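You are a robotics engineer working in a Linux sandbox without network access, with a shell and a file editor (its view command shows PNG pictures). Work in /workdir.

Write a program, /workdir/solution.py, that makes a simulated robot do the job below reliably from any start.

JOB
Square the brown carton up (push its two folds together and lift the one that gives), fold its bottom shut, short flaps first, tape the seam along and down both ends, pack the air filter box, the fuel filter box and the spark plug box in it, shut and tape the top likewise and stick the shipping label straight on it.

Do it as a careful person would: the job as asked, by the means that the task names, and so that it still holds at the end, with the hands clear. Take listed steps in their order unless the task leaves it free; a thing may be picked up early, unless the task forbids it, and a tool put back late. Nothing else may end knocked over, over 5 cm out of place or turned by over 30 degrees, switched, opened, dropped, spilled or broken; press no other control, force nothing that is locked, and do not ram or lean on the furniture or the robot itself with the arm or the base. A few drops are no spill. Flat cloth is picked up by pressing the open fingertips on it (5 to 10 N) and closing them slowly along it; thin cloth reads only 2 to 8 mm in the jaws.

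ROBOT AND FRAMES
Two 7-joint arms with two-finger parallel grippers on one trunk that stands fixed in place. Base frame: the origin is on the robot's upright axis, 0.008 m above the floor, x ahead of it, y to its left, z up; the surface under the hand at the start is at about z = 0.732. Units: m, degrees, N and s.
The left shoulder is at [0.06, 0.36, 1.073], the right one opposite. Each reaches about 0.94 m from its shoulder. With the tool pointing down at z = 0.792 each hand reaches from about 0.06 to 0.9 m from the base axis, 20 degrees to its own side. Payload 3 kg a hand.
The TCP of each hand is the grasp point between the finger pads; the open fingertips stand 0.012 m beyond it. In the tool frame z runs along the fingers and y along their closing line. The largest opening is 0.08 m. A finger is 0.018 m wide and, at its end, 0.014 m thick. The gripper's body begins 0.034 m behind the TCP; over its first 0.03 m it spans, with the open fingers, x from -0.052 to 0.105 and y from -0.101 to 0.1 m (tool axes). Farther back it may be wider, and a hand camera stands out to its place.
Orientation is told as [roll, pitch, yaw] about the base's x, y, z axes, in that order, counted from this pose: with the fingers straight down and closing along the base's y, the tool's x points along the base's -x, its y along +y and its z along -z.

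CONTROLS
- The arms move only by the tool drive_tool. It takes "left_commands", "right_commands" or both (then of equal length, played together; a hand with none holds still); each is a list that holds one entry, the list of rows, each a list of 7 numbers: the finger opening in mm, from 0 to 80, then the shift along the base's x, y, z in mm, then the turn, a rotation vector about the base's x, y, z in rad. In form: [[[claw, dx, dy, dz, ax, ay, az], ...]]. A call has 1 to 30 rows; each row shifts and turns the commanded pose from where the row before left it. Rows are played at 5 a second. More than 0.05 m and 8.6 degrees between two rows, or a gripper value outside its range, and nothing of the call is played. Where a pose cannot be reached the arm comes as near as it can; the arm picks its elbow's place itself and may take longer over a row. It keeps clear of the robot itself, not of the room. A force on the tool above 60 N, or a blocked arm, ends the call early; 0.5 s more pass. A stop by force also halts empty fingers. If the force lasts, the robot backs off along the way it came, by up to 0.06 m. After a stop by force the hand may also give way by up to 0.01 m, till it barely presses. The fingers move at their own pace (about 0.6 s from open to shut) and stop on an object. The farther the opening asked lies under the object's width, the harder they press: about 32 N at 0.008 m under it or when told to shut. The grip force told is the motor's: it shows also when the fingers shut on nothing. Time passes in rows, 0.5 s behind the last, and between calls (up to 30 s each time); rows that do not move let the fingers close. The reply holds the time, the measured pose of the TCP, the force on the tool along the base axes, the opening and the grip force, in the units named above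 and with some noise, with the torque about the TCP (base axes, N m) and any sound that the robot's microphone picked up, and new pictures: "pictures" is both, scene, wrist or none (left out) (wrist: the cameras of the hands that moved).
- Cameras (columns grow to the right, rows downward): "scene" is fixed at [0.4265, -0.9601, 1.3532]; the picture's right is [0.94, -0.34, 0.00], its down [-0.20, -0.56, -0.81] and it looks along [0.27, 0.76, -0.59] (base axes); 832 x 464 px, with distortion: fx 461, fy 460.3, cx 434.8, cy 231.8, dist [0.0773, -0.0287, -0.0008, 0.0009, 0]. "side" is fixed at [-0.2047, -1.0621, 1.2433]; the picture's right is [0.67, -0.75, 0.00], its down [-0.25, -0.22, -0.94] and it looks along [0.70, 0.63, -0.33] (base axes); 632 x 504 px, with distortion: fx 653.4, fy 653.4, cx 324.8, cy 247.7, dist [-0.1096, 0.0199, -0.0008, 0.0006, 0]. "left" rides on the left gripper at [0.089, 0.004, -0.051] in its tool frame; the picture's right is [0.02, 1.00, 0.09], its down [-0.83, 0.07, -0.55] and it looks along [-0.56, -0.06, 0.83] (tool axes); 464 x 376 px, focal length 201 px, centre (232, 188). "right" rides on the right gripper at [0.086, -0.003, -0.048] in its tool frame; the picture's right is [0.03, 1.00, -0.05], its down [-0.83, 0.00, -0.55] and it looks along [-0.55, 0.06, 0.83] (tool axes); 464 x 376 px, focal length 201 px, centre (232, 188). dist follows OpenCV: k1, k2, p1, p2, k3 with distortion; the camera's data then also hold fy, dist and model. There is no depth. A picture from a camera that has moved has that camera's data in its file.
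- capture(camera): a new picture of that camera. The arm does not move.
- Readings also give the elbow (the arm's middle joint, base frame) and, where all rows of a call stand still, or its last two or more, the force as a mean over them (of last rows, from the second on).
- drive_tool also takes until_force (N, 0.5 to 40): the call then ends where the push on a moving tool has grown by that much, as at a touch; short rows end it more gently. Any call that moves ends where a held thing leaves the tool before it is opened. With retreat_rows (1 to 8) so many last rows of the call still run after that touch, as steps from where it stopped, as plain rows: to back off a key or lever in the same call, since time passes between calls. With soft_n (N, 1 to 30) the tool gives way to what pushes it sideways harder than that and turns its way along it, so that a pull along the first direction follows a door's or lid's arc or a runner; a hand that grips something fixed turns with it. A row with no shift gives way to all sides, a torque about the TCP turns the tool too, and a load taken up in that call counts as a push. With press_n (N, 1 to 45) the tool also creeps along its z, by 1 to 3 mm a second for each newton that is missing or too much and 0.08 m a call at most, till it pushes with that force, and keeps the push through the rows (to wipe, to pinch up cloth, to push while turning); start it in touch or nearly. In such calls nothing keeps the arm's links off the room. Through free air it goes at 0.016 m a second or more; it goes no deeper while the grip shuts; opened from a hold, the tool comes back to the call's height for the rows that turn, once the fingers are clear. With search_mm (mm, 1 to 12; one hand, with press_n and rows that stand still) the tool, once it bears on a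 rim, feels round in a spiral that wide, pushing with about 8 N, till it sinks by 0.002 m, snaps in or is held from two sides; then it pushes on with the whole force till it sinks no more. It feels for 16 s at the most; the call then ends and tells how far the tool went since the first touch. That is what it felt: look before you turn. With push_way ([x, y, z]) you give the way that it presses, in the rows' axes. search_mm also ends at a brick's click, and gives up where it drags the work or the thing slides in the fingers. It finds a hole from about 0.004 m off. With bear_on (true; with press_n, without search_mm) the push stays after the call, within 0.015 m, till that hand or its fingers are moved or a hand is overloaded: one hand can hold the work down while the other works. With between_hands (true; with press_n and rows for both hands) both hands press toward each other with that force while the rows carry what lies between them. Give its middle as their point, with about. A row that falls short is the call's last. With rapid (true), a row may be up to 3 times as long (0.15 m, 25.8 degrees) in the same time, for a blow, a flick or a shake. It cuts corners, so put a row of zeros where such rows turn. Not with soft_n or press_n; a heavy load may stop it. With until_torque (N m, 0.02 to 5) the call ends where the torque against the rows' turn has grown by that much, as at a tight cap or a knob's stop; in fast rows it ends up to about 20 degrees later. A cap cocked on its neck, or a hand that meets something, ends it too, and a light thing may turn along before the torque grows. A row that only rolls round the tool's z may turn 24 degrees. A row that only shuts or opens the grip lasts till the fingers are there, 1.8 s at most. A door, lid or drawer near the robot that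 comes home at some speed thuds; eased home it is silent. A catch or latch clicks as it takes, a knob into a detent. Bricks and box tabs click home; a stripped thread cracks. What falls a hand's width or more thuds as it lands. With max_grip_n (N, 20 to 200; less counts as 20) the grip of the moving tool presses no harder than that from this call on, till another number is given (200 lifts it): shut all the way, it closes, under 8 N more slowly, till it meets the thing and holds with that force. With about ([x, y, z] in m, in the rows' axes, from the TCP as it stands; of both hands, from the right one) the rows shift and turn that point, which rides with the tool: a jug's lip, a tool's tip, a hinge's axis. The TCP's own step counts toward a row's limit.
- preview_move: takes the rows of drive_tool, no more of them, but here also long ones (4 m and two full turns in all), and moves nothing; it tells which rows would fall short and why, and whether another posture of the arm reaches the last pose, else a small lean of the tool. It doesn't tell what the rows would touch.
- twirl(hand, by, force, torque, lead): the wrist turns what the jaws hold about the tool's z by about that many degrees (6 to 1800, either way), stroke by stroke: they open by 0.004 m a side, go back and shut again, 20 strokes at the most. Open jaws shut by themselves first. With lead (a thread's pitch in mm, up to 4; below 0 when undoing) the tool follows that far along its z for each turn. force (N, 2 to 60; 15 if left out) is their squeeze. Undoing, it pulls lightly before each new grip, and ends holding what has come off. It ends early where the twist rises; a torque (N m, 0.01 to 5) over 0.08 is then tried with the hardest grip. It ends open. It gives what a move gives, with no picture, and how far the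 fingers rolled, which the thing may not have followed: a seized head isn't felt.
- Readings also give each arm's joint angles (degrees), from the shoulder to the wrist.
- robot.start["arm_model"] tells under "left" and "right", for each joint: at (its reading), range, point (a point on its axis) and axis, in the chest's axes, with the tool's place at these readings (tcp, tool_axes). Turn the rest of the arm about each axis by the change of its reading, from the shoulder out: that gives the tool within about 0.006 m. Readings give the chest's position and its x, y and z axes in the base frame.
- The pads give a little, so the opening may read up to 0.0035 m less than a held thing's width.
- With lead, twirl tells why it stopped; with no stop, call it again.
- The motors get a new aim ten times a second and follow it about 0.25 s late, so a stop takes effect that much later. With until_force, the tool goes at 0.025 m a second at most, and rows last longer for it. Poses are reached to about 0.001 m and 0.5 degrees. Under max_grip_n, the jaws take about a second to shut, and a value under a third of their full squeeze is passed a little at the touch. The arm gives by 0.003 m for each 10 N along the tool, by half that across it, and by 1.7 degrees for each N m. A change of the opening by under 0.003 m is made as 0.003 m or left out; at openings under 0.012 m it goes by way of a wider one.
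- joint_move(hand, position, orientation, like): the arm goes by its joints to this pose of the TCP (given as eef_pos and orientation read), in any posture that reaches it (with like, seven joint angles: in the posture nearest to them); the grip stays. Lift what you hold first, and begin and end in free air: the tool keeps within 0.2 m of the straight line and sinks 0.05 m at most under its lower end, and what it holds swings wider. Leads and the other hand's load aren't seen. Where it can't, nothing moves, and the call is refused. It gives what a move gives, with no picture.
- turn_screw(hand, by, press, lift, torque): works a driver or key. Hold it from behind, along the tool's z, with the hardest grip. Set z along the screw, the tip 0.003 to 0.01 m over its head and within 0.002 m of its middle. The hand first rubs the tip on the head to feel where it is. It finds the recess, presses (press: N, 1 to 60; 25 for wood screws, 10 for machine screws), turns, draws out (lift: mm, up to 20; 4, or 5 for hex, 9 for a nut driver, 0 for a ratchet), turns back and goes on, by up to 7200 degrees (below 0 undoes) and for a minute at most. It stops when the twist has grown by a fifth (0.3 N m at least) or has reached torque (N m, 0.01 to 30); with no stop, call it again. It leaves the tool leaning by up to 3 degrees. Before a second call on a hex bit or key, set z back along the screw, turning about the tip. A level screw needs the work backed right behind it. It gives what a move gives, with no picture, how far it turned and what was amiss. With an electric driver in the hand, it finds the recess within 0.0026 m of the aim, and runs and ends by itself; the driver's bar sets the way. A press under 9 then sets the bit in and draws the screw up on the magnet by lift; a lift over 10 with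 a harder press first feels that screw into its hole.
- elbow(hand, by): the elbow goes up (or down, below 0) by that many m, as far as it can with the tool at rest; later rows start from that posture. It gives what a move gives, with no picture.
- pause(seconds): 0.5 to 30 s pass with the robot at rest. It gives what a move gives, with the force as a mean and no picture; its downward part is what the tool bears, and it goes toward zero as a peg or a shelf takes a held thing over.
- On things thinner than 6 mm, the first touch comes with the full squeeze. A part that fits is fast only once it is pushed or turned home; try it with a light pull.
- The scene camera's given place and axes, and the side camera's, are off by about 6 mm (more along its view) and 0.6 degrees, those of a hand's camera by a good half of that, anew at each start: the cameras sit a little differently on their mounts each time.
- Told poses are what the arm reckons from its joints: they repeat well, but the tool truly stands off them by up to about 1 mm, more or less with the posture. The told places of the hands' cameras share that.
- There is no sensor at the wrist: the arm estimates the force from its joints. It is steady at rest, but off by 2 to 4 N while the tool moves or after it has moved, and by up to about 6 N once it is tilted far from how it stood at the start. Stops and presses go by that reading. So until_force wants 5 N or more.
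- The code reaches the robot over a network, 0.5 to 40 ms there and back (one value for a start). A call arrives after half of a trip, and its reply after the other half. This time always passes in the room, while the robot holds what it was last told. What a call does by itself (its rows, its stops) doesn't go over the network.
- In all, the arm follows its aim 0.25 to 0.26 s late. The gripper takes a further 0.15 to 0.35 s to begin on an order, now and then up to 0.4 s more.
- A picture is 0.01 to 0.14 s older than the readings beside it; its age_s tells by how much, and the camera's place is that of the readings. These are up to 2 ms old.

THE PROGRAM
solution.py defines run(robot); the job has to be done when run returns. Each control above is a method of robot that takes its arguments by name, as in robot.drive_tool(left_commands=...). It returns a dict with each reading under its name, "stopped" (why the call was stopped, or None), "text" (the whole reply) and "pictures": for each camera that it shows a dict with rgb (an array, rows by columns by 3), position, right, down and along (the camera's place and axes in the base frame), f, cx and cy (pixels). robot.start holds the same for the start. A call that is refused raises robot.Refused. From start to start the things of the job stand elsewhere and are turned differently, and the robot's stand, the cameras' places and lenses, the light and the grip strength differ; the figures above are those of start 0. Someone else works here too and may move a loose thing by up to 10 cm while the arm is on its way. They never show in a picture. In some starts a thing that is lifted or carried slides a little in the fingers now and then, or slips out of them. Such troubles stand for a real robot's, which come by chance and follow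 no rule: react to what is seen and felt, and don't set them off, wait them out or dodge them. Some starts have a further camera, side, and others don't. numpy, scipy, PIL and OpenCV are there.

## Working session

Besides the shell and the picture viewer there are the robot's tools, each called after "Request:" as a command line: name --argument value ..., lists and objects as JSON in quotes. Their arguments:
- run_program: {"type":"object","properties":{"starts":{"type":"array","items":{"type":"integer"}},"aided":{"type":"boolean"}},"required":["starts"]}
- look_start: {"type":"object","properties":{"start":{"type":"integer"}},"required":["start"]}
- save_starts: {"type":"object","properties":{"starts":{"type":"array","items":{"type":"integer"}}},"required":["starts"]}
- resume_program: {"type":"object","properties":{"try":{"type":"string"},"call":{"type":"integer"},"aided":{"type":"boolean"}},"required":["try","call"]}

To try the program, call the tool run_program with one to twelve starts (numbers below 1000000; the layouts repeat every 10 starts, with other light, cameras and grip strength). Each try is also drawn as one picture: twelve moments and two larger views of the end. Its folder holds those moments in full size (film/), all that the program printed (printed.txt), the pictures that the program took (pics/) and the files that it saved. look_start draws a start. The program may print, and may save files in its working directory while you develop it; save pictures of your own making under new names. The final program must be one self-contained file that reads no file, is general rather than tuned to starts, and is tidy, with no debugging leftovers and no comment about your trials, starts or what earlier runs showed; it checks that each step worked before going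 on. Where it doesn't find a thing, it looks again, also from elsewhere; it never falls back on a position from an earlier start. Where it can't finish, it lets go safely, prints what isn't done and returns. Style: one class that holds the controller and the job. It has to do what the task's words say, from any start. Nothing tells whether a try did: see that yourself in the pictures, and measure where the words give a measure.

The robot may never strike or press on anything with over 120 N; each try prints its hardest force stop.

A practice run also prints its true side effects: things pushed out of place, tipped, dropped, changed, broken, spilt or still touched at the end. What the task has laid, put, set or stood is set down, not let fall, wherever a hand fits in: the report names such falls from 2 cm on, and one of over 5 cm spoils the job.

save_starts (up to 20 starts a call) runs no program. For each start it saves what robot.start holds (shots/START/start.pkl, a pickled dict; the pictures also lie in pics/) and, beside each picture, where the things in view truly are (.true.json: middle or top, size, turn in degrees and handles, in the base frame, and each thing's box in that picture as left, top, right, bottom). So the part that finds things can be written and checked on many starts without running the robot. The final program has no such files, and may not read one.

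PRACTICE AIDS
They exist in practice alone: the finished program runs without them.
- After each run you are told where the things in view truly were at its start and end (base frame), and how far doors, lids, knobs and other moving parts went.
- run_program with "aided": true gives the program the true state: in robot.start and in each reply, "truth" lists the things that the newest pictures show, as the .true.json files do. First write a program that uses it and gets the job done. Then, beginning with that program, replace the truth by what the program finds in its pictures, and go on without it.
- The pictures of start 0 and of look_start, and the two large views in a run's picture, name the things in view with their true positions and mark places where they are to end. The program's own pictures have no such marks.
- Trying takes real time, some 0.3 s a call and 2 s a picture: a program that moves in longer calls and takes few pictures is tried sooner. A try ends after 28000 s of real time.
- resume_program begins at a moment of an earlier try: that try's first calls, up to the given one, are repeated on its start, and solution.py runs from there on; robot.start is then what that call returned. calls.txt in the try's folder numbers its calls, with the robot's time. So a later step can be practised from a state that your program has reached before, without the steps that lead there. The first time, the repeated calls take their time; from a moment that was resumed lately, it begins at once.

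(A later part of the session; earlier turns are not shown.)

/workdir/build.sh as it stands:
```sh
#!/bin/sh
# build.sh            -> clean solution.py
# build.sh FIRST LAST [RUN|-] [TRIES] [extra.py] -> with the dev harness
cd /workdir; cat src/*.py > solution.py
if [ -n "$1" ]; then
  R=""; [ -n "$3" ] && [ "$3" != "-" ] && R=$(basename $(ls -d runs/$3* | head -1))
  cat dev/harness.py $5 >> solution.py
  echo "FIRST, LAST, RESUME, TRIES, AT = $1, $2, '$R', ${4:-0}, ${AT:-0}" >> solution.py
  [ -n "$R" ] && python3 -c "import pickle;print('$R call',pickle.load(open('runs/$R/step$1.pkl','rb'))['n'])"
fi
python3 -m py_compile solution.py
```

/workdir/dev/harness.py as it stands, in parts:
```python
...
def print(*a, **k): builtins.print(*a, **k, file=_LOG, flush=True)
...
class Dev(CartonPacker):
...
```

```bash
cd /workdir && cat src/g_handling.py src/d_control.py
```

```text
    # ------------------------------------------------------------ handling

    def touch(self, hand, way, force=6):
        """Moves on till the tool meets something, and returns where it stands then."""
        if not self.nudge(hand, way, step=0.003, until_force=force):
            raise RuntimeError(f'the {hand} hand felt nothing')
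        self.nudge(hand, 0.001 * unit(way), hold=1)
        return self.pose(hand)[0]

    def grip_gently(self, hand, width):
        """Shuts the jaws on a light box a little farther each time, till they just hold it.

        They go by whole millimetres from where they stand; easing the order off at once keeps them from pressing on.
        """
        point, target = self.aimed[hand], 1.02 * width
        for _ in range(12):
            self.grip(hand, width + 6)
            target = 1000 * self.gap(hand) - np.ceil(1000 * self.gap(hand) - target + 0.3)
            self.move({hand: [(point[0], point[1] @ turn(Y, 1.15), target), opened(point, target + 1.3)]}, hold=3)
            if self.squeeze(hand) > 2.2:
                return

    def reach_for(self, name, choose):
        """Sets the open fingers round a thing, by the grip that choose() gives for it as it lies. Returns the hand and the grip."""
        doubted, confirmed = None, False
        for _ in range(8):
            hand, grip = choose()
            planned, stance = within(self.frames[name], grip), self.stances[name]
            self.travel(hand, [opened(raised(hand, planned, planned[0][2] + 0.09), 80), planned])
            if not self.locate(name, [self.picture(hand)]) and not confirmed:
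                self.find(name)
                confirmed = apart(within(self.frames[name], grip), planned) < 0.01
                continue
            goal = within(self.frames[name], grip)
            if apart(goal, planned) > 0.025 or stance != self.stances[name]:
                continue
            self.move({hand: [shifted(goal, 0.03 * Z)]})
            if self.move({hand: [goal]}, until_force=10):
                raise RuntimeError(f'the fingers met something over the {name}')
            if doubted and apart(doubted, goal) < 0.005 or not self.has_moved(name, self.picture(hand)):
                return hand, grip
            doubted = goal
            self.nudge(hand, 0.05 * Z, slack=0.05)
        raise RuntimeError(f'the {name} does not stay where it is seen')

    def take(self, name, choose):
        """Grips a thing and lifts it. Returns the hand."""
        hand, grip = self.reach_for(name, choose)
        _, axes, half = self.model(name, self.forms[name])[1][0]
        width = 2000 * np.abs(axes[1]) @ half
        if name in GOODS:
            self.grip_gently(hand, width)
        else:
            self.grip(hand, 0)
        if self.squeeze(hand) < 1 or not 0.6 * width < 1000 * self.gap(hand) < width + 22:
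            raise RuntimeError(f'the fingers missed the {name}')
        self.held[hand] = name, settled(grip)
        self.homes.setdefault(name, self.frames[name])
        self.nudge(hand, 0.025 * Z, step=0.01)
        return hand

    def best_grip(self, name, bias):
        """The easiest hand and grip for a thing; a bias adds to the cost of each way to take it."""
        grips = self.grips(name)
        costs = self.grip_costs(grips, self.frames[name], self.obstacles(name)) + [bias(*grip) for grip in grips]
        if costs.min() > IMPOSSIBLE:
            raise RuntimeError(f'the {name} cannot be got at')
        return grips[costs.argmin()][:2]

    def put(self, hand, frame):
        """Sets what a hand holds down on the table."""
        name, grip = self.held[hand]
        goal = opened(within(frame, self.release(name, hand, grip, frame)[1]), self.aimed[hand][2])
        self.travel(hand, [shifted(goal, 0.03 * Z), goal])
        self.move({hand: [shifted(goal, -0.001 * Z)]}, step=0.004, until_force=8)
        self.leave(hand, frame)

    def leave(self, hand, frame):
        """Lets go of a thing that has been set down at a place, and looks where it has come to lie."""
        name, grip = self.held[hand]
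        self.let_go(hand, 80 if self.stances[name] else grip[2])
        self.note(name, frame)
        away = shifted(self.aimed[hand], 0.015 * Z - 0.025 * self.aimed[hand][1][:, 2])
        self.move({hand: [away, opened(raised(hand, away, away[0][2] + 0.05), 80)]}, hold=1)
        self.find(name, [self.picture(hand)])

    def let_go(self, hand, opening):
        del self.held[hand]
        self.grip(hand, opening)

    def drag(self, name, goal, presses, force):
        """Slides a thing toward a place, unless it has been moved meanwhile: under the fingertips, or with no force before them."""
        now = self.frames[name]
        costs = sum(self.grip_costs(presses, frame, self.obstacles(name)) for frame in (now, goal))
        if min(costs, default=np.inf) > IMPOSSIBLE:
            raise RuntimeError(f'the {name} cannot be got at')
        hand, press, _ = presses[costs.argmin()]
        self.find(name, [self.view_from(hand, within(now, press)[0] + 0.26 * Z, within(now, press)[0])])
        if apart(now, self.frames[name]) > 0.03:
            return False
        path = [within(blend(self.frames[name], goal, share), press) for share in np.linspace(0, 1 if force else 1 + 0.01 / apart(now, goal), 6)]
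        self.travel(hand, [shifted(path[0], 0.025 * Z)] + path)
        depth = self.touch(hand, -0.04 * Z, min(force, 10))[2] - path[0][0][2] - force / STIFFNESS if force else 0
        self.move({hand: [shifted(point, depth * Z) for point in path]}, step=0.005, swing=2, until_force=force + 20)
        self.nudge(hand, 0.04 * Z, step=0.01)
        self.note(name, goal)
        self.find(name, [self.view_from(hand, path[-1][0] + 0.26 * Z, path[-1][0])])
        if apart(self.frames[name], goal) > 0.5 * apart(now, goal):
            self.clinging.add(name)
        return True

    def draw_near(self, name):
        """Slides a thing to where it can be gripped. A box that clings more to the table than to the fingers is pushed."""
        box = self.model(name, self.forms[name])[2][0]
        if name == 'gun':
            self.drag(name, *self.handy_place(name, lambda way: gun_presses(self.stances[name])), 18)
        elif name in self.clinging:
            self.drag(name, *self.handy_place(name, lambda way: box_pushes(box, way)), 0)
        else:
            self.drag(name, *self.handy_place(name, lambda way: box_presses(box, way)), 5)

    def relocate(self, name, frame):
        def bias(hand, grip, _):
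            return self.release(name, hand, grip, frame)[0]

        self.put(self.take(name, lambda: self.best_grip(name, bias)), frame)

    def flip_gun(self):
        """Turns the upturned gun over, at a place with room for that, in a loose grip that lets it swing."""
        now, work = self.frames['gun'], flipping_work()

        def reluctance(place):
            frame = level_frame(*place, self.table)
            room = clearance(self.burden(frame, *work)[1], self.obstacles('gun'))
            return apart(now, frame) + 0.3 * (apart(now, frame) > 0.001) + (max(0.03 - room, 0) / 0.015) ** 2

        self.boxes['gun'] = []
        places = itertools.product((0.6, 0.7, 0.8), np.arange(-0.75, -0.2, 0.1), range(0, 360, 30))
        place = self.best_place_for(work, [place_of(now), *places], reluctance)
        self.note('gun', now)
        if apart(now, place) > 0.001:
            self.relocate('gun', place)
        path = flipping_path()
        self.take('gun', lambda: ('right', opened(path[0], 60)))
        self.move(placed(self.frames['gun'], {'right': path[1:]}), step=0.015, swing=5, max_grip_n=20, slack=0.04)
        self.stances['gun'] = 0
        self.leave('right', within(self.frames['gun'], ((path[0][0] + path[-1][0]) * X, turn(Z, 180))))

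    def park(self, name, tolerance=0.8):
        """Sees to it that a thing lies flat, out of the way and handy."""
        for _ in range(6):
            now = self.frames[name]
            hard = self.handiness(name, now)
            if hard > 1.5 and self.middle and not self.in_carton(now[0]) and clearance(np.r_[now[0], 0.15], self.boxes['carton']) < 0:
                self.bring_carton(self.place_clear_of(name))
                hard = self.handiness(name, now)
            if hard > 3 if name == 'gun' else hard > tolerance and not self.in_carton(now[0]):
                self.draw_near(name)
            elif name == 'gun' and self.stances[name] == UPSIDE_DOWN:
                self.flip_gun()
            else:
                awkward = self.awkwardness(name, now)
                better = self.parking_place(name) if awkward > tolerance or self.stances[name] else now
                if not self.stances[name] and self.awkwardness(name, better) > awkward - 0.4:
                    return
                self.relocate(name, better)

    def clear_away(self, name):
        self.find(name)
        self.park(name)

    def back_off(self):
        """Draws the hands back and up. A box or the gun is put back, or else lowered till it rests on something."""
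        for hand in sorted(HANDS, key=lambda hand: hand not in self.held):
            with contextlib.suppress(RuntimeError):
                if self.squeeze(hand) > 1 and hand not in self.held:
                    self.grip(hand, min(1000 * self.gap(hand) + 20, 80))
                self.nudge(hand, 0.02 * Z - 0.04 * self.aimed[hand][1][:, 2], step=0.015)
        for hand in [hand for hand, (name, _) in self.held.items() if name != 'label']:
            with contextlib.suppress(RuntimeError):
                self.put(hand, self.frames[self.held[hand][0]])
            if hand in self.held:
                with contextlib.suppress(RuntimeError):
                    self.nudge(hand, (self.table - self.aimed[hand][0][2]) * Z, until_force=7)
            if hand in self.held:
                self.let_go(hand, 70)

    def attempt(self, step, *arguments, tries=4):
        """Each step begins by looking, so one that fails is begun again."""
        for left in reversed(range(tries)):
            try:
                return step(*arguments)
            except RuntimeError as trouble:
                print(f'{step.__name__}: {trouble}')
                self.back_off()
                if not left:
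                    raise RuntimeError(trouble) from None


class CartonPacker:
    """The controller and the job. A step that fails raises RuntimeError."""

    def __init__(self, robot):
        self.robot = robot
        self.reading = robot.start
        self.heard = ''
        self.aimed = {hand: (*self.pose(hand), 80) for hand in HANDS}
        self.mount = {hand: within(inverse(self.pose(hand)), camera_pose(robot.start['pictures'][hand])) for hand in HANDS}
        self.camera_error = {hand: np.zeros(6) for hand in HANDS}
        self.balance = {}
        self.held = {}
        self.table = 0.74
        self.table_edges = []
        self.frames, self.boxes, self.homes = {}, {}, {}
        self.forms = {'carton': [FLAT_ANGLE], 'gun': [], 'feeder': [], 'label': [], 'board': [], **{name: [1] for name in GOODS}}
        self.stances = dict.fromkeys(self.forms, 0)
        self.middle = 0
        self.flaws = []
        self.clinging = set()
        self.squaring_place = self.work_place = self.gun_rest = self.swept = None

    # ------------------------------------------------------------ readings

    def call(self, control, **arguments):
        try:
            reply = getattr(self.robot, control)(**arguments)
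        except self.robot.Refused as refusal:
            raise RuntimeError(f'{control} was refused: {refusal}') from None
        if 'left_eef_pos' in reply:
            self.reading = reply
        self.heard += ' '.join(line for line in reply['text'].splitlines() if 'heard' in line)
        return reply

    def pose(self, hand):
        turned = Rotation.from_euler('xyz', self.reading[hand + '_orientation'], degrees=True)
        return np.array(self.reading[hand + '_eef_pos']), turned.as_matrix() @ TOOL_DOWN

    def joints(self, hand):
        return np.radians(self.reading[hand + '_joint angles'])

    def force(self, hand):
        return np.array(self.reading[hand + '_ft_force'])

    def squeeze(self, hand):
        return self.reading[hand + '_grasp_force']

    def gap(self, hand):
        return self.reading[hand + '_finger_gap']

    # ------------------------------------------------------------ motion

    def move(self, paths, step=0.04, swing=8.0, hold=0, slack=0.014, **options):
        """Takes the hands through their waypoints together. Returns whether a guard stopped them."""
        rows = {hand: [] for hand in paths}
        aimed = dict(self.aimed)
        for i in range(max(map(len, paths.values()))):
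            goals = {hand: path[min(i, len(path) - 1)] for hand, path in paths.items()}
            legs = {hand: (goal[0] - aimed[hand][0], rotvec(goal[1] @ aimed[hand][1].T)) for hand, goal in goals.items()}
            count = int(np.ceil(max(max(np.linalg.norm(shift) / step, np.degrees(np.linalg.norm(spin)) / swing, 1)
                                    for shift, spin in legs.values()) - 1e-6))
            for hand, (shift, spin) in legs.items():
                aimed[hand] = (*goals[hand], aimed[hand][2])[:3]
                rows[hand] += [np.r_[aimed[hand][2], shift * 1000 / count, spin / count].tolist()] * count
        for hand in paths:
            rows[hand] += [[float(aimed[hand][2])] + [0.0] * 6] * hold
        self.aimed = aimed
        for first in range(0, len(rows[hand]), 30):
            reply = self.call('drive_tool', **{h + '_commands': [rows[h][first:first + 30]] for h in paths}, **options)
            why = reply['stopped']
            for hand in HANDS:
                if why or hand + ' hand out of reach' in reply['text']:
                    self.aimed = {**self.aimed, hand: (*self.pose(hand), aimed[hand][2])}
            if why and 'left the tool' in why or not self.still_holds():
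                self.lose_load()
                raise RuntimeError('it slipped out of the fingers')
            if why and 'until_force' in options and 'limit' not in why:
                return True
            if why:
                raise RuntimeError(why.split(' (the readings')[0])
        for hand in paths:
            if apart(self.aimed[hand], aimed[hand]) > slack:
                raise RuntimeError(f'the {hand} hand fell short of its aim')
        return False

    def still_holds(self):
        """Whether the fingers feel what they were holding; a grip that reads slack is read once more."""
        if any(self.squeeze(hand) < 0.4 for hand in self.held):
            self.call('pause', seconds=1)
        return all(self.squeeze(hand) >= 0.4 for hand in self.held)

    def lose_load(self):
        """What was held is taken to lie under the hand until it is found again."""
        for hand, (name, grip) in self.held.items():
            self.note(name, self.resting(name, place_of(within(self.pose(hand), inverse(grip)))))
        self.held = {}

    def nudge(self, hand, by, **options):
        return self.move({hand: [shifted(self.aimed[hand], by)]}, **options)

    def grip(self, hand, opening, force=200):
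        self.move({hand: [opened(self.aimed[hand], opening)]}, hold=2, max_grip_n=force)

    def obstacles(self, *left_out):
        return [box for name, boxes in self.boxes.items() if name not in left_out for box in boxes]

    def arm(self, hand, joints):
        """The spheres of an arm with what it holds, for each row of joints. The gun is given room to sag in the fingers."""
        load = ()
        if hand in self.held:
            name, grip = self.held[hand]
            load = np.vstack([filled(within(inverse(grip), box)) for box in self.model(name, self.forms[name])[2]])
            if name == 'gun':
                load = np.vstack([load, placed_spheres((0 * X, turn(grip[1][1], 11)), load)])
        return arm_spheres(hand, joints, self.aimed[hand][2], load)

    def arm_now(self, hand):
        return self.arm(hand, self.joints(hand)[None])[0]

    def route(self, hand, path):
        """The lowest way to the start of a path that is clear, or else the clearest, and its distance from the other arm."""
        now, other = self.joints(hand), self.arm_now(OTHER[hand])
        obstacles = self.obstacles(*[name for name, _ in self.held.values()])
        wound = (now[6] - np.clip(now[6], JOINT_LOW[6] + 0.6, JOINT_HIGH[6] - 0.6)) * (hand not in self.held)
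        start = within(self.aimed[hand], (0 * X, joint_turn(SIDE[hand] * wound, 2), self.aimed[hand][2]))

        def way(leave, arrive):
            up, over = raised(hand, start, leave), raised(hand, path[0], arrive)
            begin = now if leave <= self.aimed[hand][0][2] else first_posture(hand, [up], now, other, 10)
            joints = np.linspace(begin, first_posture(hand, [over] + path, now, other), 25)
            spheres, (places, axes) = self.arm(hand, joints), arm_frames(hand, joints)[1]
            if hand in self.held:
                sag = (np.linspace(up[0], over[0], 25) - places) * Z
                places, spheres[..., :3] = places + sag, spheres[..., :3] + sag[:, None]
            distance = separation(np.vstack([*spheres, spheres[-1] + np.r_[path[0][0] - over[0], 0]]), other)
            room = min(clearance(spheres, obstacles), (spheres[..., 2] - spheres[..., 3]).min() - self.table + 0.01)
            return min(room, 0.025) + min(distance, 0.025), distance, up, list(zip(places, axes))[3:-1:3] + [over], joints[-1]

        levels, ways = self.table + np.r_[0, np.arange(0.12, 0.5, 0.04)], []
        for level in levels:
            ways.append(way(level, level))
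            if ways[-1][0] == 0.05:
                break
        top = np.argmax([merit for merit, *_ in ways])
        lower = (way(*ends) for low in levels[:top] for ends in ((levels[top], low), (low, levels[top])) if hand in self.held)
        return next((choice for choice in lower if choice[0] >= ways[top][0]), ways[top])[1:]

    def travel(self, hand, path, beside=False):
        """Goes through free air to the start of a path. The other arm makes way, unless it is at work."""
        path = [(*path[i], self.aimed[hand][2])[:3] for i in np.unique(np.linspace(0, len(path) - 1, 5).astype(int))]
        distance, up, across, posture = self.route(hand, path)
        joints, strain = easiest(hand, path)
        ahead = self.arm(hand, joints[np.isfinite(strain)]).reshape(-1, 4)
        for aside in () if beside or OTHER[hand] in self.held else (0.42, 0.7):
            if distance < 0.05 or len(ahead) and separation(ahead, self.arm_now(OTHER[hand])) < 0.05:
                self.retire(OTHER[hand], aside)
                distance, up, across, posture = self.route(hand, path)
        if up[0][2] > self.aimed[hand][0][2] + 0.001:
            self.move({hand: [up]}, slack=0.06)
        if hand in self.held or apart(up, across[-1]) < 0.05 or not self.swing_to(hand, across[-1], posture):
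            if distance < 0:
                raise RuntimeError('the arms are in each other\'s way')
            between = [within_reach(hand, pose) for pose in across[:-1] if apart(up, across[-1]) > 0.05]
            self.move({hand: between + across[-1:]}, step=0.025, slack=0.04)
        if apart(self.aimed[hand], path[0]) > 0.0001 or self.aimed[hand][2] != path[0][2]:
            self.move({hand: [opened(self.aimed[hand], path[0][2]), path[0]]})
        if hand in self.held:
            self.zero_aim(hand)

    def zero_aim(self, hand):
        """Takes a hand in free air to be aimed where it stands, as a load and a long way leave it a little off."""
        self.aimed[hand] = opened(self.pose(hand), self.aimed[hand][2])

    def swing_to(self, hand, pose, posture):
        angles = Rotation.from_matrix(pose[1] @ TOOL_DOWN).as_euler('xyz', degrees=True)
        try:
            reply = self.call('joint_move', hand=hand, position=pose[0].tolist(), orientation=angles.tolist(),
                              like=np.degrees(posture).tolist())
        except RuntimeError:
            return False
        self.aimed[hand] = opened(self.pose(hand) if reply['stopped'] else pose, self.aimed[hand][2])
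        if reply['stopped']:
            raise RuntimeError(reply['stopped'])
        return True

    def travel_both(self, paths):
        self.travel('left', paths['left'])
        self.travel('right', paths['right'], beside=True)
        self.confirm_carton()

    def retire(self, hand, aside=0.42):
        self.travel(hand, [(np.array([0.45, aside * SIDE[hand], 1.04]), TOOL_DOWN, 80)], beside=True)
```

```bash
cd /workdir && cat dev/harness.py; ./build.sh 0 1 - 4
```

```text
# ================= development harness
import pickle, os, time, builtins, traceback
np.set_printoptions(precision=4, suppress=True, linewidth=170)
_LOG = open('log.txt', 'w')
def print(*a, **k): builtins.print(*a, **k, file=_LOG, flush=True)
TRUE_NAMES = {'gun': 'red tape gun', 'label': 'shipping label', 'feeder': 'shipping label', 'board': 'leaflet'}
def true_carton(T):
    t = {k[13:]: v for k, v in T.items() if k.startswith('brown')}
    th = [t[k]['now'] if k != 'back wall' else 180 - t[k]['now'] for k in ('left wall', 'right wall', 'back wall') if k in t]
    th = th[0] if th else 90.
    s, h, e = 0.075 * cos(th), 0.075 * sin(th), 0.0017
    mid = dict(front=np.array([-s, 0, -h - e]), back=np.array([s, 0, h + e]), right=np.array([0.11 + e, 0, 0]), left=np.array([-0.11 - e, 0, 0]))
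    A, B = [], []
    for k, v in t.items():
        w = k.split()
        if k == '': A.append(mid['front']); B.append(v['centre'])
        elif w[-1] == 'wall': A += [mid[w[0]], mid[w[0]] - 0.05 * Y]; B += [v['centre'], np.array(v['centre']) + 0.05 * np.array(v['axis'])]
        elif w[-1] == 'flap': A.append(mid[w[0]] + Y * (1 if w[1] == 'top' else -1) * (0.0505 if w[0] in ('front', 'back') else 0.047)); B.append(v['pivot'])
    if len(A) < 4: return None
    A, B = np.array(A), np.array(B)
    R = Rotation.align_vectors(B - B.mean(0), A - A.mean(0))[0].as_matrix(); C = B.mean(0) - R @ A.mean(0)
    return C, R, th, {k: v for k, v in t.items() if 'flap' in k}, C + R @ mid['front']
class Dev(CartonPacker):
    n = 0; truth = {}; verbose = False; stale = True
    def call(self, control, **a):
        self.n += 1
        try: r = super().call(control, **a)
        except RuntimeError as e: self.n -= 1; print(f'   [{self.n}] {str(e)[:170]}'); raise
        if control == 'capture':
            self.truth = {**({} if self.stale else self.truth), **{t['name']: t for t in r.get('truth') or ()}}; self.stale = False
            return r
        ex = [l[:150] for l in r['text'].split('\n') if not l.startswith(('t:', 'left_', 'right_', 'chest', 'stops so far', 'stopped', 'heard: rip', 'right joints allow', 'left joints allow', 'hardest press'))]
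        f = max(np.linalg.norm(self.force(h)) for h in HANDS)
        if ex or f > 35 or r['stopped'] and 'until_force' not in a: print(f'   [{self.n}] {control} F{f:.0f}', (r['stopped'] or '')[:110], ex)
        if self.verbose: self.tell()
        return r
    def tell(self, tag=''):
        F = self.frames['carton']
        print(f'   [{self.n}]', tag, *[f"{h[0].upper()} {(within(inverse(F), self.pose(h))[0] * 1000).round(1)} F{(self.force(h) @ F[1]).round(1)} g{self.gap(h) * 1000:.0f}" for h in HANDS])
    def picture(self, hand):
        v = super().picture(hand); v['n'] = self.n
        pickle.dump({k: x for k, x in v.items() if k not in ('smooth', 'tones', 'free')}, open(f'v{self.n}.pkl', 'wb'))
        return v
    def peek(self, tag='', cam='scene'):
        self.stale = True; p = self.call('capture', camera=cam)['pictures'][cam]; pickle.dump(p, open(f'p{self.n}.pkl', 'wb'))
        print(f'   [{self.n}] peek', tag, self.versus('carton')); self.stale = True
    def versus(self, name):
        if name not in self.frames: return ''
        F = self.frames[name]
        if name == 'carton':
            t = true_carton(self.truth)
            if not t: return ''
            C, R, th, flaps, front = t; out = f'true th {th:.1f} at {((C if self.middle else front) - F[0]) @ F[1] * 1000 // 0.1 / 10} yaw {wrap(heading(R[:, 0]) - place_of(F)[2], 0, 180):.1f}'
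            if self.middle:
                up = [v for v in flaps.values() if v['pivot'][2] > C[2]]
                out += f' tilt {np.degrees(np.arccos(min(abs(R[2, 1]), 1))):.1f} flaps ' + str([next((round(v['now']) for v in up if (np.array(v['pivot']) - C) @ F[1] @ d > 0.05), None) for d in (-Y, X, Y, -X)])
            return out
        t = self.truth.get(TRUE_NAMES.get(name, name))
        if not t: return ''
        p = np.array(t['handles'][0] if name == 'gun' else t['centre'])
        return f"true at {(p - F[0]) @ F[1] * 1000 // 0.1 / 10} yaw {wrap(t['yaw'] + 90 * (name in ('label', 'feeder', 'board')) - place_of(F)[2], 0, 180):.1f}" + (f" scale {max(t['size']) / GOODS[name][0]:.3f} tilt {t.get('tilt')}" if name in GOODS else '')
    def locate(self, name, views, *a, **k):
        FITS.clear(); ok = super().locate(name, views, *a, **k); self.stale = True
        print(f"  [{self.n}] {name[:6]} v{[v['n'] for v in views]} {FITS}", *((np.round(place_of(self.frames[name]), 3), np.round(self.forms[name], 2 if name in GOODS else 1), self.versus(name)) if ok else ['NOT FOUND']))
        return ok
    def run(self, first=0, last=99):
        for i, (name, *step) in list(enumerate(self.steps()))[first:last + 1]:
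            pickle.dump({k: v for k, v in self.__dict__.items() if k != 'robot'}, open(f'step{i}.pkl', 'wb'))
            print(f"STEP {i} {name} (call {self.n}, t {self.reading['t']:.0f}, cpu {time.process_time():.0f})")
            try: self.attempt(*step, **({'tries': TRIES} if TRIES else {}))
            except Exception: print(*traceback.format_exc().splitlines()[-1 if 'RuntimeError' in traceback.format_exc()[-300:] else -9:], sep='\n'); return
        pickle.dump({k: v for k, v in self.__dict__.items() if k != 'robot'}, open(f'step{i + 1}.pkl', 'wb'))
        print(f"END (call {self.n}, t {self.reading['t']:.0f}, cpu {time.process_time():.0f})")
FITS = []; _fit = fit_outline
def fit_outline(*a, **k):
    r = _fit(*a, **k); FITS.append(round(float(r[1]), 2)); return r
class Tape:
    """Records the replies; with AT, first plays those of the earlier run up to that call."""
    def __init__(self, robot):
        self.robot, self.start, self.Refused, self.out, self.old = robot, robot.start, robot.Refused, open('replies.pkl', 'wb'), []
    def load(self, n):
        f = open(f'/workdir/runs/{RESUME}/replies.pkl', 'rb')
        while True:
            try: e = pickle.load(f)
            except EOFError: break
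            if n < e[0] <= AT: self.old.append(e)
    def __getattr__(self, control):
        def call(**a):
            if self.old:
                _, c, r = self.old.pop(0); assert c == control, (self.job.n, c, control)
            else:
                try: r = getattr(self.robot, control)(**a)
                except self.Refused as e: r = str(e)
            pickle.dump((self.job.n, control, r), self.out); self.out.flush()
            if isinstance(r, str): raise self.Refused(r)
            return r
        return call
def run(robot):
    robot = Tape(robot)
    if RESUME:
        j = Dev.__new__(Dev); j.__dict__.update(pickle.load(open(f'/workdir/runs/{RESUME}/step{FIRST}.pkl', 'rb'))); j.robot = robot; j.verbose = False; j.patch()
    else: j = Dev(robot)
    robot.job = j
    if AT: robot.load(j.n)
    j.run(FIRST, LAST)
_cg = Dev.check_gun_grip
def check_grip(self, view, hand='right'):
    views = [view]
    FITS.clear(); a = self.held[hand][1]
    try: _cg(self, view)
    finally: b = self.held[hand][1]; print(f"  [{self.n}] grip v{[v['n'] for v in views]} {FITS}", ((b[0] - a[0]) * 1000).round(1), np.degrees(rotvec(b[1] @ a[1].T))[1].round(1))
Dev.check_gun_grip = check_grip
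def goods(self):
    self.stale = True; self.call('capture', camera='scene'); self.call('capture', camera='left'); self.call('capture', camera='right'); F = self.frames['carton']
    print('   goods', self.versus('carton'), *[f"\n     {n[:3]} {((np.array(t['centre']) - F[0]) @ F[1] * 1000).round()} yaw {wrap(t['yaw'] - place_of(F)[2], 0, 90):.0f} tilt {t.get('tilt')}" for n in GOODS for t in [self.truth.get(n)] if t])
Dev.goods = goods
def patch(self):
    self.__dict__.setdefault('stances', dict.fromkeys(self.forms, 0)); self.__dict__.setdefault('flaws', [])
    if 'feeder' not in self.forms:
        for d in (self.frames, self.boxes): d['feeder'] = d.pop('label')
        self.forms['feeder'] = []; self.stances['feeder'] = 0
Dev.patch = patch
def confirm_carton(self):
    V = [self.picture(hand) for hand in HANDS]; share, _, values = self.fit('carton', V, place_of(self.frames['carton']))
    print(f"  [{self.n}] confirm {share:.2f} {apart(self.resting('carton', values[:3]), self.frames['carton']) * 1000:.0f}")
    if share < 0.3 or apart(self.resting('carton', values[:3]), self.frames['carton']) > 0.015:
        self.find('carton')
        raise RuntimeError('the carton is not where it was')
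Dev.confirm_carton = confirm_carton
def let_go(self, hand, opening):
    n = self.held[hand][0]
    if n in GOODS: print(f"  [{self.n}] release {n[:3]} {GOODS[n][1] * self.forms[n][0] * 1000:.1f} gap {self.gap(hand) * 1000:.1f} F {self.reading[hand + '_grasp_force']:.1f}")
    CartonPacker.let_go(self, hand, opening)
Dev.let_go = let_go
def patch(self):
    self.__dict__.setdefault('clinging', set())
Dev.patch = patch
def drag(self, name, goal, *a):
    print(f"  [{self.n}] drag {name[:3]} to", np.round(place_of(goal), 3)); return CartonPacker.drag(self, name, goal, *a)
Dev.drag = drag
```

Request:
run_program --starts '[138]' --aided true

```text
start 138: the program ran to its end; ended at 213 s after 114 calls; force stops 0; side effects: none; picture: runs/128_start138/film.png
truly, at the start (base frame, m): brown carton middle [0.662, -0.298, 0.745], turned -68.0 degrees; air filter box middle [0.61, 0.009, 0.763], turned 96.0 degrees; brown carton inside top [0.62, -0.314, 0.822], turned -68.0 degrees; fuel filter box middle [0.884, -0.201, 0.763], turned -73.0 degrees; spark plug box middle [0.716, -0.054, 0.757], turned -37.0 degrees; shipping label middle [0.905, -0.04, 0.819], turned -90.0 degrees; brown carton left bottom flap middle [0.57, -0.297, 0.752], turned to 0.0 degrees (shut 90.0, open 0.0); brown carton front bottom flap middle [0.579, -0.331, 0.745], turned to 0.0 degrees (shut 90.0, open 0.0); brown carton back bottom flap middle [0.634, -0.47, 0.754], turned to 0.0 degrees (shut 90.0, open 0.0); brown carton left wall middle [0.649, -0.265, 0.752], turned to 2.0 degrees (shut 90.0, open 0.0); brown carton right bottom flap middle [0.65, -0.501, 0.748], turned to -0.0 degrees (shut 90.0, open 0.0); brown carton back wall middle [0.717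, -0.438, 0.754], turned to 178.0 degrees (shut 90.0, open 0.0); brown carton left top flap middle [0.728, -0.234, 0.752], turned to 0.0 degrees (shut 90.0, open 0.0); brown carton front top flap middle [0.744, -0.266, 0.745], turned to 0.0 degrees (shut 90.0, open 0.0); brown carton back top flap middle [0.799, -0.405, 0.754], turned to 0.0 degrees (shut 90.0, open 0.0); red tape gun middle [0.668, -0.672, 0.772], turned 47.0 degrees
truly, at the end (base frame, m): brown carton middle [0.662, -0.298, 0.745], turned -68.0 degrees; air filter box middle [0.708, 0.215, 0.763], turned 95.0 degrees; brown carton inside top [0.62, -0.314, 0.822], turned -68.0 degrees; fuel filter box middle [0.54, -0.479, 0.763], turned -72.0 degrees; spark plug box middle [0.805, 0.073, 0.757], turned -97.0 degrees; shipping label middle [0.905, -0.04, 0.819], turned -90.0 degrees; brown carton back bottom flap middle [0.634, -0.47, 0.754], turned to 0.0 degrees (shut 90.0, open 0.0); brown carton right bottom flap middle [0.65, -0.501, 0.748], turned to -0.0 degrees (shut 90.0, open 0.0); brown carton front bottom flap middle [0.579, -0.331, 0.745], turned to 0.0 degrees (shut 90.0, open 0.0); brown carton left bottom flap middle [0.57, -0.297, 0.752], turned to 0.0 degrees (shut 90.0, open 0.0); brown carton back wall middle [0.717, -0.438, 0.754], turned to 178.0 degrees (shut 90.0, open 0.0); red tape gun middle [0.668, -0.672, 0.772], turned 47.0 degrees; brown carton left wall middle [0.649, -0.265, 0.752], turned to 2.0 degrees (shut 90.0, open 0.0); brown carton back top flap middle [0.799, -0.405, 0.754], turned to 0.0 degrees (shut 90.0, open 0.0); brown carton front top flap middle [0.744, -0.266, 0.745], turned to 0.0 degrees (shut 90.0, open 0.0); brown carton left top flap middle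 [0.728, -0.234, 0.752], turned to 0.0 degrees (shut 90.0, open 0.0)
truly, parts that move: brown carton left bottom flap turns from 90 (shut) to 0 (open) degrees: 0 at the start, 0 to 0 on the way, 0 at the end; brown carton front bottom flap turns from 90 (shut) to 0 (open) degrees: 0 at the start, 0 to 0 on the way, 0 at the end; brown carton back bottom flap turns from 90 (shut) to 0 (open) degrees: 0 at the start, 0 to 0 on the way, 0 at the end; brown carton left wall turns from 90 (shut) to 0 (open) degrees: 2 at the start, 2 to 2 on the way, 2 at the end; brown carton right bottom flap turns from 90 (shut) to 0 (open) degrees: -0 at the start, -0 to -0 on the way, -0 at the end; brown carton back wall turns from 90 (shut) to 0 (open) degrees: 178 at the start, 178 to 178 on the way, 178 at the end; brown carton left top flap turns from 90 (shut) to 0 (open) degrees: 0 at the start, 0 to 0 on the way, 0 at the end; brown carton front top flap turns from 90 (shut) to 0 (open) degrees: 0 at the start, 0 to 0 on the way, 0 at the end
```

```bash
cd /workdir && cat src/e_seeing.py; cat runs/128*/log.txt | cut -c1-200
```

```text
    # ------------------------------------------------------------ seeing

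    def picture(self, hand):
        picture = self.call('capture', camera=hand)['pictures'][hand]
        return self.developed(dict(picture, hand=hand, told=camera_pose(picture), tool=self.pose(hand),
                                   gap=self.gap(hand), other=self.joints(OTHER[hand])))

    def developed(self, view):
        """The view with what is known of its camera's place and colours applied."""
        hand = view['hand']
        gain, offset = self.balance.get(hand, (1, 0))
        view = dict(view, camera=corrected(view['told'], self.camera_error[hand]), smooth=view['rgb'].astype(np.float32),
                    tones=(tones(view['rgb']) * gain + offset).astype(np.float32))
        return dict(view, free=unhidden(view, arm_spheres(OTHER[hand], view['other'][None])[0]))

    def view_from(self, hand, eye, target, body=None):
        """A view of a target from as near to a place as the arm gets, with the hand on the given side of its camera."""
        home = unit((SHOULDER[hand] - eye) * LEVEL)
        if body is None:
            body = home if unit(target - eye)[2] < -0.9 else (target - eye) * LEVEL
        poses = []
        for place in eye + np.arange(0, 0.4, 0.02)[:, None] * home:
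            camera = aim(target - place, np.cross(body, target - place)) @ turn(X, -11)
            poses.append(opened(within((place, camera), inverse(self.mount[hand])), 80))
        joints, strain = easiest(hand, poses)
        tight = np.array([max(0.02 - clearance(spheres, self.obstacles()), 0) for spheres in arm_spheres(hand, joints)])
        self.travel(hand, [poses[np.argmin(strain + (tight / 0.01) ** 2 + 0.15 * np.arange(len(poses)))]])
        return self.picture(hand)

    def balance_colours(self, views):
        """Scales each camera's tones so that the table and the card read the same in both."""
        places = GRID[(np.abs(GRID[..., 0] - 0.77) < 0.17) & (np.abs(GRID[..., 1] + 0.27) < 0.55)][::5] + self.table * Z
        for hand in HANDS:
            values = np.vstack([sample(tones(view['rgb']), pixels)[sample(view['free'], pixels) > 0.99]
                                for view in views if view['hand'] == hand for pixels in [project(view, places)]])
            table = np.median(values[values[:, 0] < np.percentile(values[:, 0], 45)], axis=0)
            warm = values[values[:, 0] > table[0] + 0.5]
            card = np.median(warm[warm[:, 0] >= np.percentile(warm[:, 0], 25)], axis=0) if len(warm) > 50 else table + 0.95 * X
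            gain = np.array([0.95 / (card[0] - table[0])] * 2 + [1])
            middle = np.r_[(table + card)[:2] / 2, table[2]]
            self.balance[hand] = gain, [0.14, 0.06, 0] - gain * middle
        return [self.developed(view) for view in views]

    def find_table_edges(self, views):
        """The front, left and right edges, each as (inward normal, offset)."""
        chart = footprints(views, 'table', [self.table])
        chart[footprints(views, 'card', [self.table]) > 0] = 0

        def edge(yaw, cells):
            normal = turn(Z, yaw) @ X
            depth = np.round(GRID[cells] @ normal / CELL).astype(int)
            behind = np.cumsum(np.bincount(depth - depth.min(), chart[cells])[::-1])[::-1]
            return behind.max(), yaw, normal, (depth.min() + behind.argmax()) * CELL

        middle = (GRID[..., 0] < 0.85) & (np.abs(GRID[..., 1] + 0.25) < 0.45)
        _, yaw, normal, offset = max((edge(yaw, middle) for yaw in np.arange(-30, 30.1, 0.5)), key=lambda e: e[0])
        strip = np.abs(GRID @ normal - offset - 0.17) < 0.15
        self.table_edges = [(normal, offset), edge(yaw - 90, strip & (GRID[..., 1] > -0.2))[2:],
                            edge(yaw + 90, strip & (GRID[..., 1] < -0.2))[2:]]

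    def inset(self, points):
        """How far inside the table's edges the points lie."""
        return np.min([points @ normal - offset for normal, offset in self.table_edges], axis=0)

    def model(self, name, form):
        """The colour of a thing, the parts of it that have that colour, and the room that it takes.

        The form of a box is its scale, that of the carton the angle of its walls and its upper flaps.
        A thing's stance is 0 while it lies flat; that of a box is 1 on its edge and 2 on its end.
        """
        if name == 'feeder':
            return 'white', [WAITING_LABEL], [WAITING_LABEL, FEEDER_BODY]
        if name == 'label':
            return 'white', [LABEL_SHEET], [HANGING_LABEL]
        if name == 'board':
            return 'pale', [BOARD_FACE], [BOARD_FACE]
        if name == 'gun' and self.stances[name]:
            pose = gun_lying(*GUN_STANCES[self.stances[name]])
            return 'any', *[[within(pose, part) for part in parts] for parts in ([GUN_HANDLE, *GUN_TAPE, *GUN_PLATE], GUN_BODY)]
        if name == 'gun':
            return 'red', GUN_RED_PARTS, GUN_BODY
        if name in GOODS:
            box = block((GOODS[name] * form[0])[[[0, 1, 2], [0, 2, 1], [1, 2, 0]][self.stances[name]]])
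            return name, [box], [box]
        panels = standing_carton(self.middle, form[0], form[1:]) if self.middle else lying_carton(form[0])
        return 'card', panels, panels

    def note(self, name, frame, form=None):
        """Keeps a thing's place in mind; what lies in the carton goes along with it."""
        if name == 'carton' and self.middle == LID:
            for inside in [other for other in GOODS if self.in_carton(self.frames[other][0])]:
                self.note(inside, within(frame, within(inverse(self.frames[name]), self.frames[inside])))
        self.frames[name] = frame
        self.forms[name] = np.array(self.forms[name] if form is None else form, float)
        self.boxes[name] = [within(frame, box) for box in self.model(name, self.forms[name])[2]]

    def search(self, name, views):
        """The rough x, y and yaw of a thing anywhere on the table, and how clearly it shows."""
        on_table = (self.inset(GRID) > -0.02) & (GRID @ self.table_edges[0][0] - self.table_edges[0][1] < 0.7)
        colour, parts, _ = self.model(name, self.forms[name])

        def chart(colour, *heights):
            return footprints(views, colour, self.table + np.array(heights))

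        if name == 'feeder':
            white, dark = chart('white', FEEDER[2]), chart('dark', FEEDER[2])
            rim = [block((0.1, 0.016, 0), LABEL_OVERHANG, y) for y in (-0.05, 0.05)]
            return best_place(lambda yaw: on_table * (mean_under(white, stencil(parts, yaw))
                                                      + mean_under(dark, stencil(rim, yaw))) / 2, np.arange(-90, 90, 6))
        if name == 'board':
            pale, table = chart('pale', 0), chart('table', 0)
            foot, before = ([block((0.02, 0.42, 0), x)] for x in (0.01, -0.01))
            beside = [block((0.02, 0.03, 0), 0.01, y) for y in (-0.23, 0.23)]
            return best_place(lambda yaw: on_table * (2 * mean_under(pale, stencil(foot, yaw)) + sum(
                mean_under(table, stencil(zone, yaw)) for zone in (before, beside))) / 4, np.arange(-45, 46, 2))
        if name == 'gun' and self.stances[name]:
            red, tape = chart('red', parts[0][0][2] + 0.008), chart('tape', 0.056)
            handle, bare_roll = [block((0.12, 0.026, 0))], [block((0.06, 0.025, 0), 0.13, 2.1 * parts[1][0][1])]
            return best_place(lambda yaw: on_table * np.minimum(stands_out(red, handle, yaw), mean_under(tape, stencil(bare_roll, yaw))),
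                              np.arange(-180, 180, 5))
        if name == 'gun':
            shows, yaws = chart(colour, 0.048), np.arange(-180, 180, 5)
        else:
            points = np.vstack([corners(box) for box in parts])
            if name == 'carton' and self.middle:
                points = points[points[:, 2] < self.middle + LID]
                points[:, :2] = np.clip(points[:, :2], [-END_WALL, -SIDE_WALL], [END_WALL, SIDE_WALL])
            shows, yaws = chart(colour, 0.003, points[:, 2].max()), np.arange(-180, 0, 4 if name == 'carton' else 7.5)
            parts = [block(np.ptp(points, axis=0), *(points.min(0) + points.max(0))[:2] / 2)]
        return best_place(lambda yaw: on_table * stands_out(shows, parts, yaw), yaws)

    def in_carton(self, place):
        return self.middle == LID and (np.abs((place[:2] - self.frames['carton'][0][:2]) @ self.frames['carton'][1][:2, :2]) < [END_WALL, SIDE_WALL]).all()

    def resting(self, name, place):
        """The frame of a thing that lies at an x, y and yaw: on the table, on the lid, in the carton or on a box in it."""
        level = self.table
        if name == 'label' and self.in_carton(place):
            level += 2 * LID
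        elif name in GOODS and self.in_carton(place):
            under = [box for other in list(GOODS)[:list(GOODS).index(name)] for box in self.boxes[other]
                     if clearance(np.r_[place[:2], box[0][2], 0], [box]) < 0]
            level = max([level + 2 * CARD] + [middle[2] + half[2] for middle, _, half in under])
        return level_frame(*place, level)

    def shape(self, name, values):
        frame = self.resting(name, values[:3])
        return [within(frame, box) for box in self.model(name, values[3:3 + len(self.forms[name])])[1]]

    def fit(self, name, views, place, form=None):
        """The share of a thing's outline that the views show near a place, its stance, and the place and form that fit."""
        form = form or self.forms[name]
        freedom = [5, 20, 20, 20, 20] if name not in GOODS else [0.002] if name in self.homes else [0.05]
        spread = [0.02, 0.02, 10, *freedom[:len(form)]]
        reaches = (12, 7, 4, 3) if self.camera_error['left'].any() else (12, 8, 6)
        values, share = fit_outline(views, lambda values: self.shape(name, values), self.model(name, form)[0], [*place, *form], spread, reaches)
        if name in GOODS:
            share *= abs(values[3] - 1) < 0.18
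        if name == 'gun':
            roll = np.vstack([corners((middle, axes, 0.7 * half)) for middle, axes, half in self.shape(name, values)[1:9]])
            seen, alike = np.sum([[sample(image, project(view, roll)).sum() for image in (view['free'], view['free'] * likeness(view, 'any'))]
                                  for view in views], axis=0)
            share *= 1.25 * (seen > 0) if self.stances[name] else alike > 0.8 * seen
        return share, self.stances[name], values

    def likely_forms(self, name):
        """A thing's last form; long flaps that were held shut may have sprung up since."""
        form = list(self.forms[name])
        return [form, [form[0], 55, 90, 55, 90]] if name == 'carton' and min(form[1:], default=0) > 70 else [form]

    def locate(self, name, views):
        """Fits a thing to the views: as it lay last, or else as it shows best. Returns whether it was found."""
        last, stance = self.frames.get(name), self.stances[name]
        if name in GOODS:
            screens = [box for other in ('carton', 'feeder', *GOODS) if other != name for box in self.boxes.get(other, ())]
            views = [dict(view, screens=screens) for view in views]
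        fits = [self.fit(name, views, place_of(last)) if last else (0, stance, None)]
        for self.stances[name] in STANCES.get(name, [0]) if fits[0][0] < 0.8 else ():
            place, score = self.search(name, views)
            if last and name in ('carton', 'label', *GOODS):
                place[2] = wrap(place[2], place_of(last)[2], 180)
            if score > 0.2:
                fits += [self.fit(name, views, place, form) for form in self.likely_forms(name)]
        share, found, values = max(fits, key=lambda fit: fit[0] + 0.05 * (fit is fits[0]) + 0.05 * (fit[1] == stance))
        self.stances[name] = found if share > 0.5 else stance
        if share > 0.5:
            self.note(name, self.resting(name, values[:3]), values[3:])
        return share > 0.5

    def has_moved(self, name, view):
        """Whether a thing between the open fingers shows better some way along its length than where it was."""
        colour, parts, _ = self.model(name, self.forms[name])
        pixels = np.argwhere(view['free'])[::11, ::-1]
        votes = sample(cv2.morphologyEx(likeness(view, colour), cv2.MORPH_CLOSE, np.ones((9, 9), np.uint8)), pixels) - 0.5
        return abs(max(np.arange(-0.1, 0.101, 0.004), key=lambda x: votes @ covered(
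            view, pixels, [within(self.frames[name], shifted(part, x * X)) for part in parts]))) > 0.01

    def check_gun_grip(self, view):
        """Sees how the gun truly lies between the fingers, where it can slide and swing."""
        grip = self.held['right'][1]
        matt = dict(view, tones=cv2.morphologyEx(view['tones'], cv2.MORPH_CLOSE, np.ones((9, 1), np.uint8)))

        def slipped(values):
            return grip[0] + [values[0], 0, values[1]], turn(Y, values[2]) @ grip[1], grip[2]

        def shape(values):
            return [within(within(self.pose('right'), inverse(slipped(values))), part) for part in GUN_TAPE]

        fits = [fit_outline([matt], shape, 'tape', [slide, 0, swing], [0.01, 0.002, 8])
                for slide in (0, -0.015, 0.015, -0.03) for swing in (0, -6, -12, 6)]
        values, share = max(fits, key=lambda fit: fit[1] - 3 * abs(fit[0][0]))
        if share < 0.4:
            raise RuntimeError('the gun does not show in the hand')
        self.held['right'] = 'gun', slipped(values)
        if apart(slipped(values), gun_grip()) > 0.024:
            raise RuntimeError('the gun has slid in the fingers')

    def overview(self, shift=0.0, ahead=0.2):
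        """Views of the whole table from above."""
        eyes = [(hand, np.array([0.7 - abs(shift), y + shift, 1.16]))
                for hand, y in (('right', -0.66), ('left', 0.0), ('left', 0.3), ('right', -0.33))]
        return [self.view_from(hand, eye, eye + ahead * X - Z) for hand, eye in eyes]

    def flanking_views(self, name):
        """A view of a thing's last place from either side."""
        middle = np.mean([box[0] for box in self.boxes[name]], axis=0)
        return [self.view_from(hand, middle + [-0.12, 0.22 * SIDE[hand], 0.25], middle) for hand in HANDS]

    def further_views(self, name):
        """Sets of views for a search: round a thing's last place, into the open carton, and over the whole table."""
        if name in self.frames:
            yield self.flanking_views(name)
        if name in GOODS and self.middle == LID:
            yield [self.view_carton(hand, (-0.02, 0.04 * SIDE[hand], 0.2), -0.1 * Z) for hand in HANDS]
        yield self.overview(0.04, 0.45)
        yield self.overview(-0.1)

    def find(self, name, views=None):
        if not (views and self.locate(name, views) or any(self.locate(name, more) for more in self.further_views(name))):
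            raise RuntimeError(f'the {name} is not to be found')

    def find_all(self, views):
        self.find_table_edges(views)
        for name in THINGS:
            self.stances[name] = 0
            self.find(name, views)

    def confirm_carton(self):
        """Checks from where the hands stand that the carton has not been moved while they were on their way."""
        share, _, values = self.fit('carton', [self.picture(hand) for hand in HANDS], place_of(self.frames['carton']))
        if share < 0.3 or apart(self.resting('carton', values[:3]), self.frames['carton']) > 0.015:
            self.find('carton')
            raise RuntimeError('the carton is not where it was')

    def calibrate_cameras(self):
        """Finds how the cameras truly sit on the hands, from views of the flat carton."""
        frame, views = self.frames['carton'], []
        for hand in HANDS:
            end = frame[0] + frame[1] @ X * (WIDTH / 2 - 0.1 * SIDE[hand])
            for eye, body in (((-0.03, 0, 0.34), (-1, 0.3, 0)), ((-0.08, 0.04, 0.2), (1, 0, 0)), ((-0.02, 0.15, 0.15), (0, -1, 0))):
                mirror = np.array([1, SIDE[hand], 1])
                views.append(self.view_from(hand, end + eye * mirror, end, body * mirror))

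        def camera(view, values):
            return corrected(view['told'], values[4:].reshape(2, 6)[HANDS.index(view['hand'])])

        self.find('carton', views[3:4])
        values, share = fit_outline(views, lambda values: self.shape('carton', values), 'card',
                                       [*place_of(self.frames['carton']), FLAT_ANGLE, *np.zeros(12)],
                                       [0.02, 0.02, 5, 0.5] + ([0.005] * 3 + [0.007] * 3) * 2, (28, 16, 9, 5, 3, 3), camera)
        if share < 0.6:
            raise RuntimeError('the views of the carton do not agree')
        self.camera_error = dict(zip(HANDS, values[4:].reshape(2, 6)))
        self.note('carton', level_frame(*values[:3], self.table), values[3:4])
STEP 0 finding the things (call 0, t 0, cpu 0)
  [8] carton v[2, 4, 6, 8] [0.98] [  0.662  -0.299 -68.358] [3.3] true th 2.0 at [-0.5  0.4  6.4] yaw -0.1
  [8] gun v[2, 4, 6, 8] [0.96, 0.38, 0.37, 0.34] [ 0.616 -0.754 46.293] [] true at [ 1.   1.3 32. ] yaw 0.7
  [8] feeder v[2, 4, 6, 8] [0.98] [ 0.904 -0.039  0.451] [] true at [ 0.7 -0.7 78.9] yaw -0.5
  [8] board v[2, 4, 6, 8] [0.91] [ 0.971 -0.358 -4.421] [] 
  [8] spark  v[2, 4, 6, 8] [0.98, 0.51] [  0.713  -0.053 -36.517] [0.96] true at [ 3.   0.6 17. ] yaw -0.5 scale 0.965 tilt 0
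  [8] air fi v[2, 4, 6, 8] [0.94, 0.76, 0.54] [  0.607   0.011 -85.103] [0.96] true at [ 2.   2.6 23. ] yaw 1.1 scale 0.964 tilt 0
  [8] fuel f v[2, 4, 6, 8] [0.99, 0.69] [  0.885  -0.201 -72.015] [0.94] true at [-0.2 -1.  23. ] yaw -1.0 scale 0.957 tilt 0
  [13] carton v[2, 4, 6, 8] [0.97] [  0.662  -0.299 -68.463] [1.6] true th 2.0 at [-0.5  0.2  2.1] yaw -0.0
  [28] carton v[24] [0.99] [  0.663  -0.302 -68.362] [2.] true th 2.0 at [-4.   0.1  2.1] yaw -0.2
  [36] carton v[30, 32, 34, 36] [0.88] [  0.662  -0.298 -68.533] [3.2] true th 2.0 at [ 0.8 -0.5  2.1] yaw 0.0
  [36] gun v[30, 32, 34, 36] [0.96] [ 0.616 -0.752 46.267] [] true at [-0.2  0.1 27.7] yaw 0.7
  [36] feeder v[30, 32, 34, 36] [0.95] [ 0.905 -0.039  0.643] [] true at [ 0.2 -1.4 74.6] yaw -0.6
  [36] board v[30, 32, 34, 36] [0.92] [ 0.97  -0.356 -4.531] [] 
  [36] spark  v[30, 32, 34, 36] [0.99] [  0.716  -0.053 -36.773] [0.95] true at [ 1.  -1.  12.7] yaw -0.2 scale 0.965 tilt 0
  [36] air fi v[30, 32, 34, 36] [0.96] [  0.61    0.01  -84.273] [0.95] true at [ 0.6  0.2 18.7] yaw 0.3 scale 0.964 tilt 0
  [36] fuel f v[30, 32, 34, 36] [0.97] [  0.884  -0.199 -72.747] [0.94] true at [ 1.4 -1.  18.7] yaw -0.3 scale 0.957 tilt 0
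STEP 1 making room (call 36, t 76, cpu 12)
  [40] air fi v[38, 40] [0.96] [  0.61    0.009 -84.5  ] [0.95] true at [ 0.  -0.1 18.7] yaw 0.5 scale 0.964 tilt 0
  [42] air fi v[42] [1.0] [  0.609   0.009 -84.542] [0.95] true at [ 0.4  1.  18.7] yaw 0.5 scale 0.964 tilt 0
  [54] release air 52.3 gap 52.8 F 5.1
  [57] air fi v[57] [1.0] [  0.708   0.215 -84.858] [0.95] true at [-0.2  0.2 18.7] yaw -0.1 scale 0.964 tilt 0
  [61] spark  v[59, 61] [0.86] [  0.716  -0.055 -37.107] [0.95] true at [-0.7  0.3 12.7] yaw 0.1 scale 0.965 tilt 0
  [63] spark  v[63] [0.95] [  0.716  -0.054 -36.621] [0.95] true at [-0.2  0.4 12.7] yaw -0.4 scale 0.965 tilt 0
  [78] release spa 26.7 gap 26.7 F 5.2
  [81] spark  v[81] [1.0] [  0.804   0.073 -97.206] [0.95] true at [-0.3  0.4 12.7] yaw 0.2 scale 0.965 tilt 0
  [85] fuel f v[83, 85] [0.9] [  0.885  -0.201 -72.34 ] [0.95] true at [-0.2 -1.3 18.7] yaw -0.7 scale 0.957 tilt 0
  [85] drag fue to [  0.815  -0.204 -72.34 ]
  [88] fuel f v[88] [1.0] [  0.884  -0.201 -73.233] [0.96] true at [ 0.3 -0.4 18.7] yaw 0.2 scale 0.957 tilt 0
  [97] fuel f v[97] [1.0] [  0.816  -0.204 -72.364] [0.95] true at [-0.2 -0.6 18.7] yaw 0.4 scale 0.957 tilt 0
  [99] fuel f v[99] [1.0] [  0.816  -0.204 -72.202] [0.95] true at [ 0.  -0.9 18.7] yaw 0.2 scale 0.957 tilt 0
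  [111] release fue 39.9 gap 40.3 F 4.4
  [114] fuel f v[114] [0.91] [  0.54   -0.479 -72.382] [0.95] true at [ 0.1 -0.5 18.7] yaw 0.4 scale 0.957 tilt 0
END (call 114, t 213, cpu 20)
```

```bash
cd /workdir && cat > dev/x7.py <<'EOF'
_touch, _survey = Dev.touch, Dev.survey
def touch(self, *a, **k):
    r = _touch(self, *a, **k)
    return r + 0.024 * Z if not getattr(self, 'fooled', 0) else r
def survey(self):
    _survey(self); print('table', self.table)
    if not getattr(self, 'fooled', 0):
        self.fooled = 1; raise RuntimeError('injected')
Dev.touch, Dev.survey = touch, survey
_back = Dev.back_off
def back_off(self):
    self.fooled = 1; _back(self)
Dev.back_off = back_off
EOF
./build.sh 0 0 - 4 dev/x7.py
```

```text
(no output)
```

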